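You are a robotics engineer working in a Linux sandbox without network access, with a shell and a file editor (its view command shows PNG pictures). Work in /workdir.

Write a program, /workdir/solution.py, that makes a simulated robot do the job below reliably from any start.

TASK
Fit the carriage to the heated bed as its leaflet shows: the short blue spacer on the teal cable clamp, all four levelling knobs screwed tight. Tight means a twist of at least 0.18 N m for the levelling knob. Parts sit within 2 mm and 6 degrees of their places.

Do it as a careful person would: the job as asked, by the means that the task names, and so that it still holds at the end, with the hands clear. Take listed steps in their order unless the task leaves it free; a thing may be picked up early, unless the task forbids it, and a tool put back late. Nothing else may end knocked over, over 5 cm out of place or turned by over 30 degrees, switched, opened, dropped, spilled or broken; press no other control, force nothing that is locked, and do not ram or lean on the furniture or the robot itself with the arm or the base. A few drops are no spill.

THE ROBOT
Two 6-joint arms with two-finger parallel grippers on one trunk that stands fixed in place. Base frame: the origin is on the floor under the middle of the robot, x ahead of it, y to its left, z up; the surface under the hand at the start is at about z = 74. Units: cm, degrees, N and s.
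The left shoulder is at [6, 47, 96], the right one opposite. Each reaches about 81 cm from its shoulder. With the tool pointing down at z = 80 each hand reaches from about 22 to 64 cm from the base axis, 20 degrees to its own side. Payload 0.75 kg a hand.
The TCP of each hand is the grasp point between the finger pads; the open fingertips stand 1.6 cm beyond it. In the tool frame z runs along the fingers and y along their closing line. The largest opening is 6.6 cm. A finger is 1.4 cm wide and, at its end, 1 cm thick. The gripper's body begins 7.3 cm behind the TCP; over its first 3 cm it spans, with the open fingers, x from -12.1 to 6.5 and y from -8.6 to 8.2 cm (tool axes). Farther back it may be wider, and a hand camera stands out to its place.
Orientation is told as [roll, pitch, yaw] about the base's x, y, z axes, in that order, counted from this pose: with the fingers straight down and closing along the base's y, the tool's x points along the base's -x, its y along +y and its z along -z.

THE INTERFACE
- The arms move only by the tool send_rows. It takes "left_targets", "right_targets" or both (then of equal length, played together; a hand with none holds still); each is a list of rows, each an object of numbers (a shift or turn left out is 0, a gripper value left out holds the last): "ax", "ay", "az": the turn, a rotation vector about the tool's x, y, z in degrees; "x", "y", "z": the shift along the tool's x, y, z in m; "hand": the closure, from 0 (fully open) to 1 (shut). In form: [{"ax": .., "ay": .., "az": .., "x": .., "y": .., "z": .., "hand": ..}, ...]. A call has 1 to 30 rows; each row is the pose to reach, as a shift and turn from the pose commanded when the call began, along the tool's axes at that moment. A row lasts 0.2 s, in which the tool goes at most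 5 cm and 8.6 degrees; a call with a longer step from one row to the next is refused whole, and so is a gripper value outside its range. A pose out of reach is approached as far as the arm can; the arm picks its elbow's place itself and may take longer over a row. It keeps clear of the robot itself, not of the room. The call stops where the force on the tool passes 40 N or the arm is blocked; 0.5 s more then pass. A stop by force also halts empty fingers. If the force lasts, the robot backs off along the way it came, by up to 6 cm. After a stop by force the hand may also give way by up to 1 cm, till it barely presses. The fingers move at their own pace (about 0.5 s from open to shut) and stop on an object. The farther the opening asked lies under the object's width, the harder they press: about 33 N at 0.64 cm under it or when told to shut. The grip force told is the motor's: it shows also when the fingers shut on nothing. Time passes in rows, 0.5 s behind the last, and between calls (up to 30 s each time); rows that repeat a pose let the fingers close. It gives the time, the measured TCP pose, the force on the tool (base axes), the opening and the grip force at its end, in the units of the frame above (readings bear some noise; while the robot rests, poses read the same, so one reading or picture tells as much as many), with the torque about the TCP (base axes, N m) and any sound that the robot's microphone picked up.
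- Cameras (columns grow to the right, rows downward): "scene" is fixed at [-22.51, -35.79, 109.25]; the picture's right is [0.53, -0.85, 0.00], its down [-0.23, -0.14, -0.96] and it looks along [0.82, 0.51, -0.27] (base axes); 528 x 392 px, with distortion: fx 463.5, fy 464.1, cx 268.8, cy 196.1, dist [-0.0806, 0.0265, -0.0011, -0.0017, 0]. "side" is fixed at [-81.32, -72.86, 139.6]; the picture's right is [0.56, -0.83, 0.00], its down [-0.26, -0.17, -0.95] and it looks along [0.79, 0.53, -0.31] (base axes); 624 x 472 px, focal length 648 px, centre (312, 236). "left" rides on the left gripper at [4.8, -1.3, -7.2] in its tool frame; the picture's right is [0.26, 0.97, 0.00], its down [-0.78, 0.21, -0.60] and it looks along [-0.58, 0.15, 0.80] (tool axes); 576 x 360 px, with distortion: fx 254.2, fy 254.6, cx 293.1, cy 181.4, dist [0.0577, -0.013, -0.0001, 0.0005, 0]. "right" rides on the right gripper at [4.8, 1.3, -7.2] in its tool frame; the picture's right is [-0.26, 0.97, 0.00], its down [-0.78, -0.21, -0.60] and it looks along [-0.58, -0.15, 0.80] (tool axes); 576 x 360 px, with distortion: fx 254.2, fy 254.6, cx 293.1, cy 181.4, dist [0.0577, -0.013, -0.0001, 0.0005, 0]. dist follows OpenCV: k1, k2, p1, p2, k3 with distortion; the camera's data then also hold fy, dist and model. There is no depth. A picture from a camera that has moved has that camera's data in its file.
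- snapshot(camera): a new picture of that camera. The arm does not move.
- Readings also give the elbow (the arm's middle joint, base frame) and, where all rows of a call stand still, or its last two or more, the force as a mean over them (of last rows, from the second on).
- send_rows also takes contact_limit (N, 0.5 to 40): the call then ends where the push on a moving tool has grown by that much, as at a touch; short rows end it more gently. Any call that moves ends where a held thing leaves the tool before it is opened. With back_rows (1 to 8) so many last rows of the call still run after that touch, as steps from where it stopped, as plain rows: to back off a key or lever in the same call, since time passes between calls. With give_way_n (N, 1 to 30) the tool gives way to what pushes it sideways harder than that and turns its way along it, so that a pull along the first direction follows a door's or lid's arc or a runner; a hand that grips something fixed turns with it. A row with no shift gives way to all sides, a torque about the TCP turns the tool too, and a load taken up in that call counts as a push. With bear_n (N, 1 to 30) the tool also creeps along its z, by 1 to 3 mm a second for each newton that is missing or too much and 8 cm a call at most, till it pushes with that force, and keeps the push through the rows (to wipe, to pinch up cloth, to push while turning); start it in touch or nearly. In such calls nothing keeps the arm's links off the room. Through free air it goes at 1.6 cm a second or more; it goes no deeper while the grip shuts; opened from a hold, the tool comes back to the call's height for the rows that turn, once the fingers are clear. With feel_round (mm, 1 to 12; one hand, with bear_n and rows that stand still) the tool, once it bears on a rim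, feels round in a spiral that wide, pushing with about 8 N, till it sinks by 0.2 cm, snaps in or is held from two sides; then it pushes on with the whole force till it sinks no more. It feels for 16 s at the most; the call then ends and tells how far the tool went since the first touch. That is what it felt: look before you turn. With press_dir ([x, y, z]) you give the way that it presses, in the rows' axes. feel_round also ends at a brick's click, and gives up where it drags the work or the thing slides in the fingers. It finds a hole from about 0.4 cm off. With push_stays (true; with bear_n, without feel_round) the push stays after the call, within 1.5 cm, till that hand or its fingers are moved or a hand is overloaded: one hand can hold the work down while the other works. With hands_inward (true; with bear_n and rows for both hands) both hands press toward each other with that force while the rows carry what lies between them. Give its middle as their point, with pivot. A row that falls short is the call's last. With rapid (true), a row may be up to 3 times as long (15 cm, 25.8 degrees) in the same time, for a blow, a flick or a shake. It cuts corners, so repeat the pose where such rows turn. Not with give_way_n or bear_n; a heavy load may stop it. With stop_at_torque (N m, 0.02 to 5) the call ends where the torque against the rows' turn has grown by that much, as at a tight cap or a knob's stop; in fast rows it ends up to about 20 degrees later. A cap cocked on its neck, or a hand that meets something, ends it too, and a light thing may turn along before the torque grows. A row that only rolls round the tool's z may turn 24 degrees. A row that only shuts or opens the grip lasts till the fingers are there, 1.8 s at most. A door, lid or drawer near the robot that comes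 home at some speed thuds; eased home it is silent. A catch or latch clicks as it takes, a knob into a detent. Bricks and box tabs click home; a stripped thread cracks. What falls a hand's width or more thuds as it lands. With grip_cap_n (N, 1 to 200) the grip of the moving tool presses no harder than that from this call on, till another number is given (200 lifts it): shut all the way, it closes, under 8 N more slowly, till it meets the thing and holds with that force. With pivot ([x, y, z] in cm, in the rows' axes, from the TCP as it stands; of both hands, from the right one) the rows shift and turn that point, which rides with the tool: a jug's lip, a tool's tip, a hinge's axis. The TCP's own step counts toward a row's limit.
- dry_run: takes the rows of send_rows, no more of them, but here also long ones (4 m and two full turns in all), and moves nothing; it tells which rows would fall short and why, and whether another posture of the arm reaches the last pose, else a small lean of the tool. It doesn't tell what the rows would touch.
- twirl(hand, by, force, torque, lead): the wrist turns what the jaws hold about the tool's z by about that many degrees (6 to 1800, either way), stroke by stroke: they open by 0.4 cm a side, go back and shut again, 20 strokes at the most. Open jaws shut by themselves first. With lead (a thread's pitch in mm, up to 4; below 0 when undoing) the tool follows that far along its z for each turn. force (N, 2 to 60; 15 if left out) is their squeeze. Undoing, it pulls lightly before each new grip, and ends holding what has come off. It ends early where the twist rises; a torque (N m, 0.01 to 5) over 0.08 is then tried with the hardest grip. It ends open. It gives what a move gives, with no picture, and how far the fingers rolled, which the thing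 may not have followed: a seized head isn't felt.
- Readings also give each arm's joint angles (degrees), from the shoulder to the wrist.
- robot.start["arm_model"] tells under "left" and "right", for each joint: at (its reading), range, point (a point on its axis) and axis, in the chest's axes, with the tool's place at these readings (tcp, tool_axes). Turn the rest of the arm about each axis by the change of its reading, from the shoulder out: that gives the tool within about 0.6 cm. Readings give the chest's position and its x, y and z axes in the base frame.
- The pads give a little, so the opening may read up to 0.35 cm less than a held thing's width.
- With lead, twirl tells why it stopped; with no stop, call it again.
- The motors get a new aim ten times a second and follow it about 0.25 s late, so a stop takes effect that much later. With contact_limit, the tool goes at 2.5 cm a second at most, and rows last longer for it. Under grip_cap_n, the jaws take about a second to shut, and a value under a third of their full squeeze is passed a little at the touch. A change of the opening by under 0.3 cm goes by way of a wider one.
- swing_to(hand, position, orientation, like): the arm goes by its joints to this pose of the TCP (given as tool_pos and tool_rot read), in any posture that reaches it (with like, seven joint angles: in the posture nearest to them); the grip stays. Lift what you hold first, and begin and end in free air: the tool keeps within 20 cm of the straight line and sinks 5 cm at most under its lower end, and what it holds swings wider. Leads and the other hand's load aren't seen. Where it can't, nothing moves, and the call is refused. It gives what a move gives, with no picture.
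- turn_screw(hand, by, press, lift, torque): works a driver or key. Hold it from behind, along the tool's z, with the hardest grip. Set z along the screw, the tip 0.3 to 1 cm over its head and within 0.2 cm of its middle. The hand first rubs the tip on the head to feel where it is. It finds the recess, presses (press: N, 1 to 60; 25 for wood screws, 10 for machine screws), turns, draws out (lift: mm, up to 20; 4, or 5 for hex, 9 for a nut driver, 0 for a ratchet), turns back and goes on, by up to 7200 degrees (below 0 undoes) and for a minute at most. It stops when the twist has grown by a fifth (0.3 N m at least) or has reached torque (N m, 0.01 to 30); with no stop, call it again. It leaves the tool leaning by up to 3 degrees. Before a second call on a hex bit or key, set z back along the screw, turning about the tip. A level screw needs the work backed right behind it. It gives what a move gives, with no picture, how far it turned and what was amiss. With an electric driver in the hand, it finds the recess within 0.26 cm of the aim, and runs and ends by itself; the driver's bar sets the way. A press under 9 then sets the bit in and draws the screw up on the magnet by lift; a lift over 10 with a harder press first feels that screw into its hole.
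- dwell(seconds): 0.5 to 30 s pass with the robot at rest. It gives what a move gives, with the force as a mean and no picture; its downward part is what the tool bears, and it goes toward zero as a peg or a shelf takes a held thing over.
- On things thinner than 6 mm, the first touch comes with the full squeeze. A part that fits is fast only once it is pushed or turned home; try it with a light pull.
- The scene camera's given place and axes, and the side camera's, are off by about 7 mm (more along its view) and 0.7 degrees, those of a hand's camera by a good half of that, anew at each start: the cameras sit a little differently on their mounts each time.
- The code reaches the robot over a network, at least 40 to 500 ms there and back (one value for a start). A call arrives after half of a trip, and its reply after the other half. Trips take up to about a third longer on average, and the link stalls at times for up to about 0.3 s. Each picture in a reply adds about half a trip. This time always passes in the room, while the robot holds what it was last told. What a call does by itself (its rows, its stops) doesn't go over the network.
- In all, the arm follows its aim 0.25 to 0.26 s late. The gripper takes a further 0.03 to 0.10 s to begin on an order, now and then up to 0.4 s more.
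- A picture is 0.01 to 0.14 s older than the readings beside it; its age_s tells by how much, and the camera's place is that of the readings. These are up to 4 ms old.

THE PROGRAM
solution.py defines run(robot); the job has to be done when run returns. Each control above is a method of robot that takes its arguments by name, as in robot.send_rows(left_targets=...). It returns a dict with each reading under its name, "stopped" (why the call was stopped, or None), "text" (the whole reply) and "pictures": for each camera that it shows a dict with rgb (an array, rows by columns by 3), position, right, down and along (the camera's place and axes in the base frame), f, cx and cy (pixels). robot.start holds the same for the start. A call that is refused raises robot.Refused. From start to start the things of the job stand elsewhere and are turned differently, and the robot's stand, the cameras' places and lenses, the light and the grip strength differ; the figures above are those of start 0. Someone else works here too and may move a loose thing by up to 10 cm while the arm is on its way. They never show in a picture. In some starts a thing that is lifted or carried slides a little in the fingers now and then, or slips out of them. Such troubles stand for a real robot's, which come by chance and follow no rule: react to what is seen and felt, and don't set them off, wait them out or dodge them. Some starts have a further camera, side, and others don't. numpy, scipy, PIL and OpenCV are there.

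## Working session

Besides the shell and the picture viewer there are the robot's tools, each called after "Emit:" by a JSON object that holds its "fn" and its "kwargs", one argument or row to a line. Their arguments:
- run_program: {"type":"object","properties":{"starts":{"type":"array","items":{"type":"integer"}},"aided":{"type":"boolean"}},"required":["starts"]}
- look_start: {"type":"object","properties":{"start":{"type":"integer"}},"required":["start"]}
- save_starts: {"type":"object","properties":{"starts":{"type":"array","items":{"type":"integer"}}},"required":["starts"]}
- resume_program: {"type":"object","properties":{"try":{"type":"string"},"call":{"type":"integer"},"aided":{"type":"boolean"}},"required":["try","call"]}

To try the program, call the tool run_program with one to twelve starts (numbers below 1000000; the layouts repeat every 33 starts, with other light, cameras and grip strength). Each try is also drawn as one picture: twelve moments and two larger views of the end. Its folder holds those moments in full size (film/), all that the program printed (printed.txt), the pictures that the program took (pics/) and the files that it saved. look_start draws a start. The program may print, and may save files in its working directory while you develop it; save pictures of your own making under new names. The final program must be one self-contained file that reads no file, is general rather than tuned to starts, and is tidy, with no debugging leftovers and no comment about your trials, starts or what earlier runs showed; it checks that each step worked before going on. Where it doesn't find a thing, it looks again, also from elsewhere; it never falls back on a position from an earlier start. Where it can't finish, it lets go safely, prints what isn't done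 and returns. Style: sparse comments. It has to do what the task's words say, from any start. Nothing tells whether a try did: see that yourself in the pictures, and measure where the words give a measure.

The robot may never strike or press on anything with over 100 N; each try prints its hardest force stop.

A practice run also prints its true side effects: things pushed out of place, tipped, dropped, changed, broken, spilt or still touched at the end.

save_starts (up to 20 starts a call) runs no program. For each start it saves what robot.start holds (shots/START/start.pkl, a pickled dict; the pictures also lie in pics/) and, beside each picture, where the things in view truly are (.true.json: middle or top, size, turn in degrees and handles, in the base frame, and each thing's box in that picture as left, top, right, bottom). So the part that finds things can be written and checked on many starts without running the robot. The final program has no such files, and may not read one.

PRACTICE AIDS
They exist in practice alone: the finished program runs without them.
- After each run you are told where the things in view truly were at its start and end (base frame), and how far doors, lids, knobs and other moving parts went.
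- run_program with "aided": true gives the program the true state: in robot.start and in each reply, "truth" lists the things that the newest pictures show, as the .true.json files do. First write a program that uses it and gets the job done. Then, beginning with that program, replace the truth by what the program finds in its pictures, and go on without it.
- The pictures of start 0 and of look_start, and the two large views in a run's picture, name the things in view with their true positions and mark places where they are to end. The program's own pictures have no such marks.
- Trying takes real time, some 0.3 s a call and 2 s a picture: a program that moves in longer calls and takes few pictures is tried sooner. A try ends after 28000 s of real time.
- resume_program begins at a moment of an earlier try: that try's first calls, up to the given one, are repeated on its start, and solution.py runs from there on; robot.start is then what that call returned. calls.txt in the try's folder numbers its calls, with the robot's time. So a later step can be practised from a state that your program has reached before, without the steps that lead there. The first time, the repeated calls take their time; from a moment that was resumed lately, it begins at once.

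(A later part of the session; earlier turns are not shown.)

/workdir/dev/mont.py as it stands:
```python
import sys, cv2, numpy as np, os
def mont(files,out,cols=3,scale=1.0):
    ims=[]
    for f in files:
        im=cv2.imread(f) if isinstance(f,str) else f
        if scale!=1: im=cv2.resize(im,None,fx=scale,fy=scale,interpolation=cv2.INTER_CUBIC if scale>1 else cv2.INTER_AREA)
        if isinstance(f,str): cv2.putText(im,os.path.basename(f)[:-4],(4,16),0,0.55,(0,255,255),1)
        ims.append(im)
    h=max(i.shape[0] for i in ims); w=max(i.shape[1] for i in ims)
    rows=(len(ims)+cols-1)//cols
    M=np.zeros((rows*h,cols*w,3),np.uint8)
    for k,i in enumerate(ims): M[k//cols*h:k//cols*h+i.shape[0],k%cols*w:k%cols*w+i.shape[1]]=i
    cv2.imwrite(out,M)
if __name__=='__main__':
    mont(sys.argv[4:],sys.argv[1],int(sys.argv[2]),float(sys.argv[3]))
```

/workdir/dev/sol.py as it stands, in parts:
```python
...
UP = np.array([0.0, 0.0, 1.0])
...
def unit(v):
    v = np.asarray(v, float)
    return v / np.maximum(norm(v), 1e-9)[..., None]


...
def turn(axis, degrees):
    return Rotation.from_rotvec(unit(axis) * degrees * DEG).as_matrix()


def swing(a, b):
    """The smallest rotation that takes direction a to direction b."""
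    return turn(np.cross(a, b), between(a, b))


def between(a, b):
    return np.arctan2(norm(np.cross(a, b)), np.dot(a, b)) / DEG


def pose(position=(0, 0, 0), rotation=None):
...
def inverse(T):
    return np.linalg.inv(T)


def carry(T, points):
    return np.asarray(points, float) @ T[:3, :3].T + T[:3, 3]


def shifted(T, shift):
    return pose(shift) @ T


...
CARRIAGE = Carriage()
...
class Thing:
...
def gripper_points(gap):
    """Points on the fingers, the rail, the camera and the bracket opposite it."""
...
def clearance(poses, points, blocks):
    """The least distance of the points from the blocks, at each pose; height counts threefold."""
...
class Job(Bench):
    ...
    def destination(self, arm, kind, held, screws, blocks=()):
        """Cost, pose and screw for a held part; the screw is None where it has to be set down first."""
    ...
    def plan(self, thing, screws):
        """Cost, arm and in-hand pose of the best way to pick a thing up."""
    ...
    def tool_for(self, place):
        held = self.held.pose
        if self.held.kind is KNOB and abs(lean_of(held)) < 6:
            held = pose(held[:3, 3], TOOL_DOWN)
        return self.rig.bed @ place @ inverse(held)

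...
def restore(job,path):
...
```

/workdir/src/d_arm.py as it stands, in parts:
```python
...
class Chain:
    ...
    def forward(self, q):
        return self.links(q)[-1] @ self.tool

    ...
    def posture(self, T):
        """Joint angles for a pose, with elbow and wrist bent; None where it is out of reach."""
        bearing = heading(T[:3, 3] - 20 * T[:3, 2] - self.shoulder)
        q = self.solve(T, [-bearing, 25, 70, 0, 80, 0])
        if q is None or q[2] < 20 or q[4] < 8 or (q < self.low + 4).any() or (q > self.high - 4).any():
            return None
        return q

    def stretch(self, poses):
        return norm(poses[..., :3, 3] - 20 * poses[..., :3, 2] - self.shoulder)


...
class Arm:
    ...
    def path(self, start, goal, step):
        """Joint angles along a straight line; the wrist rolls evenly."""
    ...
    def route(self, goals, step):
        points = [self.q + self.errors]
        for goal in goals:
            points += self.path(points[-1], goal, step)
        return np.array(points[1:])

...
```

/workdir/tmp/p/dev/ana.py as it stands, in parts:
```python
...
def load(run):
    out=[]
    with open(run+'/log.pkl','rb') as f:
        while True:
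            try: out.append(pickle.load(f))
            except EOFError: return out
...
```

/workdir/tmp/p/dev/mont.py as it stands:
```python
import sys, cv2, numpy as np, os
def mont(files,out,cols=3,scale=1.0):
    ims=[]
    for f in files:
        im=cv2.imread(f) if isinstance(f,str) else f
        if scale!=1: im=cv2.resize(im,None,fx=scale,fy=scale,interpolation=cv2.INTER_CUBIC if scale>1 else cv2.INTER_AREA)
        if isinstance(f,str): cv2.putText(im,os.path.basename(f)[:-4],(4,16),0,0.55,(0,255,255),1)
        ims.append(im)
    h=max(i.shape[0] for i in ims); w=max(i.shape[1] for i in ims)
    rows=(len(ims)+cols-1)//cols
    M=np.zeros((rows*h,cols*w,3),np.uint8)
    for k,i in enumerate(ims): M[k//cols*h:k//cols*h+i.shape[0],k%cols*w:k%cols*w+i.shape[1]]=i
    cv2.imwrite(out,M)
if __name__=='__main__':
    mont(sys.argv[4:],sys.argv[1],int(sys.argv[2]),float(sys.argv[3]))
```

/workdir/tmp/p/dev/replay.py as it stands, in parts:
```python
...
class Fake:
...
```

Emit:
{"fn": "run_program", "kwargs": {
  "starts": [2,35,68,28,29,30,32,0,1,3,4,5],
  "aided": true
}}

```text
start 2: the program ran to its end; ended at 635 s after 289 calls; force stops 0; side effects: none; picture: runs/027_start2/film.png
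truly, at the start (base frame, cm): tall spacer middle [36.5, 12.9, 74.9], turned 86.0 degrees; tall spacer middle [68.4, 27.8, 75.7], turned -97.0 degrees; tall spacer middle [58.3, 28.7, 75.7], turned 100.0 degrees; short spacer middle [64.5, -8.6, 75.4], turned -47.0 degrees; bed carriage middle [53.5, -25.4, 76.8], turned 14.0 degrees; levelling knob middle [47.7, 13.2, 75.5], turned -108.0 degrees; levelling knob middle [38.8, 20.5, 75.5], turned -86.0 degrees; levelling knob middle [46.5, 32.2, 75.5], turned 146.0 degrees; levelling knob middle [64.4, 32.4, 75.5], turned 178.0 degrees; heated bed middle [51.9, 0.5, 76.5], turned -90.0 degrees; heated bed kit board middle [54.0, 0.5, 74.9], turned -90.0 degrees
truly, at the end (base frame, cm): tall spacer middle [45.5, 7.7, 76.2], turned 167.0 degrees; tall spacer middle [57.5, -6.7, 76.2], turned 111.0 degrees; tall spacer middle [45.5, -6.7, 76.2], turned 94.0 degrees; short spacer middle [57.5, 7.7, 76.5], turned 12.0 degrees; bed carriage middle [53.5, -25.4, 76.8], turned 14.0 degrees; levelling knob middle [47.7, 13.2, 75.5], turned -108.0 degrees; levelling knob middle [38.8, 20.5, 75.5], turned -86.0 degrees; levelling knob middle [46.5, 32.2, 75.5], turned 146.0 degrees; levelling knob middle [64.4, 32.4, 75.5], turned 178.0 degrees
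Stopped: there is no way to take hold of a carriage.
Not done: carriage, levelling knob.

start 35: the program ran to its end; ended at 613 s after 306 calls; force stops 0; side effects: none; picture: runs/027_start35/film.png
truly, at the start (base frame, cm): tall spacer middle [36.5, 12.9, 74.9], turned 86.0 degrees; tall spacer middle [68.4, 27.8, 75.7], turned -97.0 degrees; tall spacer middle [58.3, 28.7, 75.7], turned 100.0 degrees; short spacer middle [64.5, -8.6, 75.4], turned -47.0 degrees; bed carriage middle [53.5, -25.4, 76.8], turned 14.0 degrees; levelling knob middle [47.7, 13.2, 75.5], turned -108.0 degrees; levelling knob middle [38.8, 20.5, 75.5], turned -86.0 degrees; levelling knob middle [46.5, 32.2, 75.5], turned 146.0 degrees; levelling knob middle [64.4, 32.4, 75.5], turned 178.0 degrees; heated bed middle [51.9, 0.5, 76.5], turned -90.0 degrees; heated bed kit board middle [54.0, 0.5, 74.9], turned -90.0 degrees
truly, at the end (base frame, cm): tall spacer middle [45.5, 7.7, 76.2], turned 165.0 degrees; tall spacer middle [57.5, -6.7, 76.2], turned -162.0 degrees; tall spacer middle [45.5, -6.7, 76.2], turned 5.0 degrees; short spacer middle [57.5, 7.7, 76.5], turned 27.0 degrees; bed carriage middle [53.5, -25.4, 76.8], turned 14.0 degrees; levelling knob middle [47.7, 13.2, 75.5], turned -108.0 degrees; levelling knob middle [38.8, 20.5, 75.5], turned -86.0 degrees; levelling knob middle [46.5, 32.2, 75.5], turned 146.0 degrees; levelling knob middle [64.4, 32.4, 75.5], turned 178.0 degrees
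Stopped: there is no way to take hold of a carriage.
Not done: carriage, levelling knob.

start 68: the program ran to its end; ended at 1750 s after 801 calls; force stops 0; side effects: none; picture: runs/027_start68/film.png
truly, at the start (base frame, cm): tall spacer middle [36.5, 12.9, 74.9], turned 86.0 degrees; tall spacer middle [68.4, 27.8, 75.7], turned -97.0 degrees; tall spacer middle [58.3, 28.7, 75.7], turned 100.0 degrees; short spacer middle [64.5, -8.6, 75.4], turned -47.0 degrees; bed carriage middle [53.5, -25.4, 76.8], turned 14.0 degrees; levelling knob middle [47.7, 13.2, 75.5], turned -108.0 degrees; levelling knob middle [38.8, 20.5, 75.5], turned -86.0 degrees; levelling knob middle [46.5, 32.2, 75.5], turned 146.0 degrees; levelling knob middle [64.4, 32.4, 75.5], turned 178.0 degrees; heated bed middle [51.9, 0.5, 76.5], turned -90.0 degrees; heated bed kit board middle [54.0, 0.5, 74.9], turned -90.0 degrees
truly, at the end (base frame, cm): tall spacer middle [45.5, 8.0, 76.2], turned 141.0 degrees; tall spacer middle [57.2, -6.7, 76.2], turned -160.0 degrees; tall spacer middle [45.3, -6.4, 76.2], turned 90.0 degrees; short spacer middle [57.5, 7.7, 76.5], turned 20.0 degrees; bed carriage middle [51.3, 0.6, 78.2], turned 89.0 degrees; levelling knob middle [45.5, 8.0, 78.2], turned 26.0 degrees; levelling knob middle [57.5, 7.7, 78.2], turned 28.0 degrees; levelling knob middle [57.2, -6.7, 78.2], turned -138.0 degrees; levelling knob middle [45.2, -6.4, 78.2], turned -123.0 degrees
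The carriage is fitted and all four knobs are tight.

start 28: the program ran to its end; ended at 1539 s after 706 calls; force stops 0; side effects: none; picture: runs/027_start28/film.png
truly, at the start (base frame, cm): tall spacer middle [35.9, 32.6, 75.7], turned -68.0 degrees; tall spacer middle [30.6, 14.7, 75.7], turned 163.0 degrees; tall spacer middle [34.0, 15.8, 75.7], turned 127.0 degrees; short spacer middle [29.9, 22.3, 75.4], turned 0.0 degrees; bed carriage middle [45.7, -29.8, 76.4], turned 104.0 degrees; levelling knob middle [55.3, 30.4, 75.5], turned -100.0 degrees; levelling knob middle [59.1, 10.8, 75.5], turned 121.0 degrees; levelling knob middle [58.9, 0.2, 75.5], turned 120.0 degrees; levelling knob middle [45.9, 23.7, 75.5], turned -11.0 degrees; heated bed middle [41.9, 0.5, 76.5], turned -90.0 degrees; heated bed kit board middle [44.0, 0.5, 74.9], turned -90.0 degrees
truly, at the end (base frame, cm): tall spacer middle [46.7, -8.0, 76.2], turned -59.0 degrees; tall spacer middle [34.6, 6.3, 76.2], turned -6.0 degrees; tall spacer middle [34.7, -8.1, 76.2], turned -42.0 degrees; short spacer middle [46.6, 6.4, 76.5], turned -25.0 degrees; bed carriage middle [40.7, -0.8, 78.2], turned -90.0 degrees; levelling knob middle [46.6, 6.4, 78.2], turned 26.0 degrees; levelling knob middle [34.7, -8.1, 78.2], turned 159.0 degrees; levelling knob middle [46.7, -8.0, 78.2], turned -96.0 degrees; levelling knob middle [34.6, 6.3, 78.2], turned 128.0 degrees; heated bed middle [41.0, -0.8, 76.5], turned -90.0 degrees; heated bed kit board middle [44.1, 0.5, 74.9], turned -90.0 degrees
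The carriage is fitted and all four knobs are tight.

start 29: the program ran to its end; ended at 1657 s after 669 calls; force stops 0; side effects: none; picture: runs/027_start29/film.png
truly, at the start (base frame, cm): tall spacer middle [45.0, 25.2, 75.7], turned 77.0 degrees; tall spacer middle [26.1, 17.6, 74.9], turned -24.0 degrees; tall spacer middle [61.8, 24.7, 74.9], turned 77.0 degrees; short spacer middle [38.8, 23.3, 75.4], turned 27.0 degrees; bed carriage middle [41.0, -25.7, 76.8], turned -80.0 degrees; levelling knob middle [55.2, 32.5, 75.5], turned -148.0 degrees; levelling knob middle [35.9, 28.3, 75.5], turned -100.0 degrees; levelling knob middle [47.0, 16.0, 75.5], turned 70.0 degrees; levelling knob middle [59.7, 15.7, 75.5], turned -26.0 degrees; heated bed middle [41.9, 0.5, 76.5], turned -90.0 degrees; heated bed kit board middle [44.0, 0.5, 74.9], turned -90.0 degrees
truly, at the end (base frame, cm): tall spacer middle [35.7, -8.0, 76.2], turned 27.0 degrees; tall spacer middle [47.8, -8.0, 76.2], turned 18.0 degrees; short spacer middle [47.7, 6.5, 76.5], turned -57.0 degrees; bed carriage middle [41.8, -0.9, 78.2], turned 90.0 degrees; levelling knob middle [35.7, -8.0, 78.2], turned -47.0 degrees; levelling knob middle [47.7, 6.4, 78.2], turned 8.0 degrees; levelling knob middle [35.7, 6.4, 78.2], turned -148.0 degrees; levelling knob middle [47.7, -8.0, 78.2], turned -53.0 degrees; heated bed middle [42.1, -0.8, 76.5], turned -90.0 degrees; heated bed kit board middle [44.2, 0.5, 74.9], turned -90.0 degrees
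The carriage is fitted and all four knobs are tight.

start 30: the program ran to its end; ended at 1515 s after 700 calls; force stops 0; side effects: none; picture: runs/027_start30/film.png
truly, at the start (base frame, cm): tall spacer middle [55.2, -4.6, 75.7], turned -150.0 degrees; tall spacer middle [47.1, 23.6, 75.7], turned 2.0 degrees; tall spacer middle [58.6, 2.8, 75.7], turned -93.0 degrees; short spacer middle [55.5, 7.2, 75.4], turned -10.0 degrees; bed carriage middle [44.5, -21.0, 76.7], turned 136.0 degrees; levelling knob middle [27.2, 0.3, 75.2], turned -132.0 degrees; levelling knob middle [52.3, 36.1, 75.5], turned -62.0 degrees; levelling knob middle [45.7, 18.8, 75.5], turned 25.0 degrees; levelling knob middle [42.1, 32.4, 75.5], turned -104.0 degrees; heated bed middle [41.9, 5.5, 76.5], turned -90.0 degrees; heated bed kit board middle [44.0, 5.5, 74.9], turned -90.0 degrees
truly, at the end (base frame, cm): tall spacer middle [47.3, -2.0, 76.2], turned 174.0 degrees; tall spacer middle [35.7, 12.7, 76.2], turned -140.0 degrees; tall spacer middle [35.3, -1.6, 76.2], turned 180.0 degrees; short spacer middle [47.6, 12.5, 76.5], turned 65.0 degrees; bed carriage middle [41.5, 5.4, 78.2], turned -92.0 degrees; levelling knob middle [47.7, 12.5, 78.2], turned 116.0 degrees; levelling knob middle [47.3, -1.9, 78.2], turned -45.0 degrees; levelling knob middle [35.7, 12.8, 78.2], turned 171.0 degrees; levelling knob middle [35.3, -1.6, 78.2], turned 32.0 degrees; heated bed middle [41.9, 5.4, 76.5], turned -91.0 degrees; heated bed kit board middle [44.2, 5.3, 74.9], turned -90.0 degrees
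The carriage is fitted and all four knobs are tight.

start 32: the program ran to its end; ended at 1358 s after 648 calls; force stops 0; side effects: none; picture: runs/027_start32/film.png
truly, at the start (base frame, cm): tall spacer middle [56.9, 4.9, 75.7], turned -170.0 degrees; tall spacer middle [35.4, 27.7, 75.7], turned 177.0 degrees; tall spacer middle [42.7, 32.5, 75.7], turned -120.0 degrees; short spacer middle [51.3, 30.0, 75.4], turned -166.0 degrees; bed carriage middle [53.7, -24.6, 76.6], turned -95.0 degrees; levelling knob middle [31.0, -15.3, 75.5], turned -12.0 degrees; levelling knob middle [54.4, 18.3, 75.5], turned -114.0 degrees; levelling knob middle [57.2, -1.2, 75.5], turned -105.0 degrees; levelling knob middle [31.7, 22.1, 75.5], turned 159.0 degrees; heated bed middle [41.9, 0.5, 76.5], turned -90.0 degrees; heated bed kit board middle [44.0, 0.5, 74.9], turned -90.0 degrees
truly, at the end (base frame, cm): tall spacer middle [47.4, -8.1, 76.2], turned 178.0 degrees; tall spacer middle [35.3, 6.1, 76.2], turned -1.0 degrees; tall spacer middle [35.4, -8.3, 76.2], turned 101.0 degrees; short spacer middle [47.2, 6.3, 76.5], turned 117.0 degrees; bed carriage middle [41.3, -1.0, 78.2], turned -89.0 degrees; levelling knob middle [35.4, -8.3, 78.2], turned 173.0 degrees; levelling knob middle [47.2, 6.3, 78.2], turned -29.0 degrees; levelling knob middle [47.4, -8.1, 78.2], turned -86.0 degrees; levelling knob middle [35.2, 6.1, 78.2], turned -53.0 degrees; heated bed middle [41.7, -1.0, 76.5], turned -89.0 degrees; heated bed kit board middle [44.2, 0.5, 74.9], turned -90.0 degrees
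The carriage is fitted and all four knobs are tight.

start 0: the program ran to its end; ended at 1784 s after 726 calls; force stops 0; side effects: none; picture: runs/027_start0/film.png
truly, at the start (base frame, cm): tall spacer middle [64.5, 18.8, 75.7], turned 18.0 degrees; tall spacer middle [59.0, 7.3, 75.7], turned 90.0 degrees; tall spacer middle [52.0, 18.9, 75.7], turned 91.0 degrees; short spacer middle [55.0, 29.6, 75.4], turned -34.0 degrees; bed carriage middle [40.6, -15.4, 76.7], turned 117.0 degrees; levelling knob middle [48.8, 38.3, 75.5], turned 53.0 degrees; levelling knob middle [57.0, 35.1, 75.5], turned -138.0 degrees; levelling knob middle [70.0, 32.5, 74.8], turned -86.0 degrees; levelling knob middle [36.2, 35.1, 75.5], turned -125.0 degrees; heated bed middle [46.9, 5.5, 76.5], turned -90.0 degrees; heated bed kit board middle [49.0, 5.5, 74.9], turned -90.0 degrees
truly, at the end (base frame, cm): tall spacer middle [40.5, -1.4, 76.2], turned -65.0 degrees; tall spacer middle [52.5, -1.6, 76.2], turned -50.0 degrees; tall spacer middle [40.8, 13.0, 76.2], turned -46.0 degrees; short spacer middle [52.8, 12.7, 76.5], turned -122.0 degrees; bed carriage middle [46.6, 5.6, 78.2], turned 89.0 degrees; levelling knob middle [52.8, 12.7, 78.2], turned 156.0 degrees; levelling knob middle [40.5, -1.4, 78.2], turned -64.0 degrees; levelling knob middle [52.5, -1.7, 78.2], turned -71.0 degrees; levelling knob middle [40.8, 12.9, 78.2], turned 19.0 degrees; heated bed middle [47.0, 5.6, 76.5], turned -91.0 degrees; heated bed kit board middle [49.2, 5.4, 74.9], turned -90.0 degrees
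The carriage is fitted and all four knobs are tight.

start 1: the program ran to its end; ended at 1745 s after 712 calls; force stops 0; side effects: none; picture: runs/027_start1/film.png
truly, at the start (base frame, cm): tall spacer middle [26.1, 26.7, 74.8], turned -89.0 degrees; tall spacer middle [53.7, -2.4, 75.7], turned -128.0 degrees; tall spacer middle [57.1, -5.4, 75.7], turned -86.0 degrees; short spacer middle [50.6, 23.9, 75.4], turned -66.0 degrees; bed carriage middle [42.6, -30.8, 76.3], turned 157.0 degrees; levelling knob middle [40.7, 17.6, 75.5], turned -63.0 degrees; levelling knob middle [42.8, 30.6, 75.5], turned 179.0 degrees; levelling knob middle [27.0, 17.7, 74.9], turned -167.0 degrees; levelling knob middle [58.4, 5.6, 75.5], turned 16.0 degrees; heated bed middle [41.9, 0.5, 76.5], turned -90.0 degrees; heated bed kit board middle [44.0, 0.5, 74.9], turned -90.0 degrees
truly, at the end (base frame, cm): tall spacer middle [36.4, 7.7, 76.2], turned 85.0 degrees; tall spacer middle [48.6, -6.5, 76.2], turned 170.0 degrees; tall spacer middle [36.5, -6.7, 76.2], turned 160.0 degrees; short spacer middle [48.3, 7.9, 76.5], turned -146.0 degrees; bed carriage middle [42.5, 0.6, 78.2], turned -89.0 degrees; levelling knob middle [48.4, 7.9, 78.2], turned 49.0 degrees; levelling knob middle [36.6, -6.7, 78.2], turned -135.0 degrees; levelling knob middle [36.4, 7.7, 78.2], turned 37.0 degrees; levelling knob middle [48.6, -6.5, 78.2], turned 101.0 degrees; heated bed middle [42.9, 0.6, 76.5], turned -89.0 degrees; heated bed kit board middle [44.2, 0.5, 74.9], turned -90.0 degrees
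The carriage is fitted and all four knobs are tight.

start 3: the program ran to its end; ended at 1449 s after 675 calls; force stops 0; side effects: none; picture: runs/027_start3/film.png
truly, at the start (base frame, cm): tall spacer middle [43.5, 26.0, 75.7], turned 142.0 degrees; tall spacer middle [56.5, 6.3, 75.7], turned 132.0 degrees; tall spacer middle [56.5, -1.4, 75.7], turned -109.0 degrees; short spacer middle [52.0, 31.3, 75.4], turned 50.0 degrees; bed carriage middle [35.0, -18.4, 76.6], turned -115.0 degrees; levelling knob middle [59.7, 28.6, 75.5], turned -76.0 degrees; levelling knob middle [27.1, 22.6, 74.9], turned -120.0 degrees; levelling knob middle [54.6, 22.4, 75.5], turned 168.0 degrees; levelling knob middle [33.5, 22.2, 75.5], turned -11.0 degrees; heated bed middle [41.9, 5.5, 76.5], turned -90.0 degrees; heated bed kit board middle [44.0, 5.5, 74.9], turned -90.0 degrees
truly, at the end (base frame, cm): tall spacer middle [36.0, 13.3, 76.2], turned -23.0 degrees; tall spacer middle [35.7, -1.1, 76.2], turned 45.0 degrees; tall spacer middle [47.7, -1.4, 76.2], turned -153.0 degrees; short spacer middle [47.9, 13.1, 76.5], turned -160.0 degrees; bed carriage middle [41.8, 6.0, 78.2], turned 89.0 degrees; levelling knob middle [47.7, -1.4, 78.2], turned -75.0 degrees; levelling knob middle [36.0, 13.3, 78.2], turned 154.0 degrees; levelling knob middle [35.7, -1.1, 78.2], turned -57.0 degrees; levelling knob middle [48.0, 13.0, 78.2], turned 99.0 degrees; heated bed middle [42.2, 5.9, 76.5], turned -91.0 degrees; heated bed kit board middle [44.2, 5.4, 74.9], turned -90.0 degrees
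The carriage is fitted and all four knobs are tight.

start 4: the program ran to its end; ended at 1589 s after 754 calls; force stops 0; side effects: none; picture: runs/027_start4/film.png
truly, at the start (base frame, cm): tall spacer middle [59.4, 10.8, 75.7], turned -153.0 degrees; tall spacer middle [60.3, 36.4, 75.7], turned -41.0 degrees; tall spacer middle [31.0, 13.9, 74.8], turned -90.0 degrees; short spacer middle [38.4, 38.9, 75.4], turned -71.0 degrees; bed carriage middle [44.0, -18.2, 76.9], turned -17.0 degrees; levelling knob middle [32.5, 35.3, 75.3], turned 114.0 degrees; levelling knob middle [32.2, 26.9, 75.2], turned 100.0 degrees; levelling knob middle [53.9, 28.4, 75.5], turned -108.0 degrees; levelling knob middle [44.3, 22.1, 75.5], turned -71.0 degrees; heated bed middle [46.9, 5.5, 76.5], turned -90.0 degrees; heated bed kit board middle [49.0, 5.5, 74.9], turned -90.0 degrees
truly, at the end (base frame, cm): tall spacer middle [41.1, -1.2, 76.2], turned 124.0 degrees; tall spacer middle [53.1, -1.2, 76.2], turned -122.0 degrees; tall spacer middle [41.2, 13.3, 76.2], turned 176.0 degrees; short spacer middle [53.3, 13.2, 76.5], turned -170.0 degrees; bed carriage middle [47.1, 6.0, 78.2], turned -90.0 degrees; levelling knob middle [53.1, -1.3, 78.2], turned -134.0 degrees; levelling knob middle [53.2, 13.1, 78.2], turned 81.0 degrees; levelling knob middle [41.1, -1.1, 78.2], turned -35.0 degrees; levelling knob middle [41.2, 13.2, 78.2], turned 74.0 degrees; heated bed middle [47.6, 6.0, 76.5], turned -90.0 degrees; heated bed kit board middle [49.2, 5.4, 74.9], turned -90.0 degrees
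The carriage is fitted and all four knobs are tight.

start 5: the program ran to its end; ended at 1506 s after 705 calls; force stops 0; side effects: none; picture: runs/027_start5/film.png
truly, at the start (base frame, cm): tall spacer middle [50.7, 37.9, 75.7], turned -139.0 degrees; tall spacer middle [35.8, 24.0, 75.7], turned 172.0 degrees; tall spacer middle [53.7, -8.6, 75.7], turned -168.0 degrees; short spacer middle [46.0, 35.3, 75.4], turned -28.0 degrees; bed carriage middle [33.9, -18.9, 76.5], turned -76.0 degrees; levelling knob middle [28.8, 21.5, 75.5], turned 18.0 degrees; levelling knob middle [55.5, 10.4, 75.5], turned 72.0 degrees; levelling knob middle [38.1, 37.7, 75.5], turned 41.0 degrees; levelling knob middle [64.9, 32.6, 74.8], turned -81.0 degrees; heated bed middle [41.9, 5.5, 76.5], turned -90.0 degrees; heated bed kit board middle [44.0, 5.5, 74.9], turned -90.0 degrees
truly, at the end (base frame, cm): tall spacer middle [35.7, -1.8, 76.2], turned 5.0 degrees; tall spacer middle [36.1, 12.7, 76.2], turned 4.0 degrees; tall spacer middle [47.8, -2.0, 76.2], turned 161.0 degrees; short spacer middle [48.1, 12.4, 76.5], turned 121.0 degrees; bed carriage middle [42.0, 5.4, 78.2], turned -91.0 degrees; levelling knob middle [48.1, 12.4, 78.2], turned 40.0 degrees; levelling knob middle [35.8, -1.7, 78.2], turned -35.0 degrees; levelling knob middle [36.1, 12.7, 78.2], turned -177.0 degrees; levelling knob middle [47.8, -2.0, 78.2], turned -103.0 degrees; heated bed middle [42.3, 5.3, 76.5], turned -91.0 degrees; heated bed kit board middle [44.2, 5.4, 74.9], turned -90.0 degrees
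The carriage is fitted and all four knobs are tight.
```

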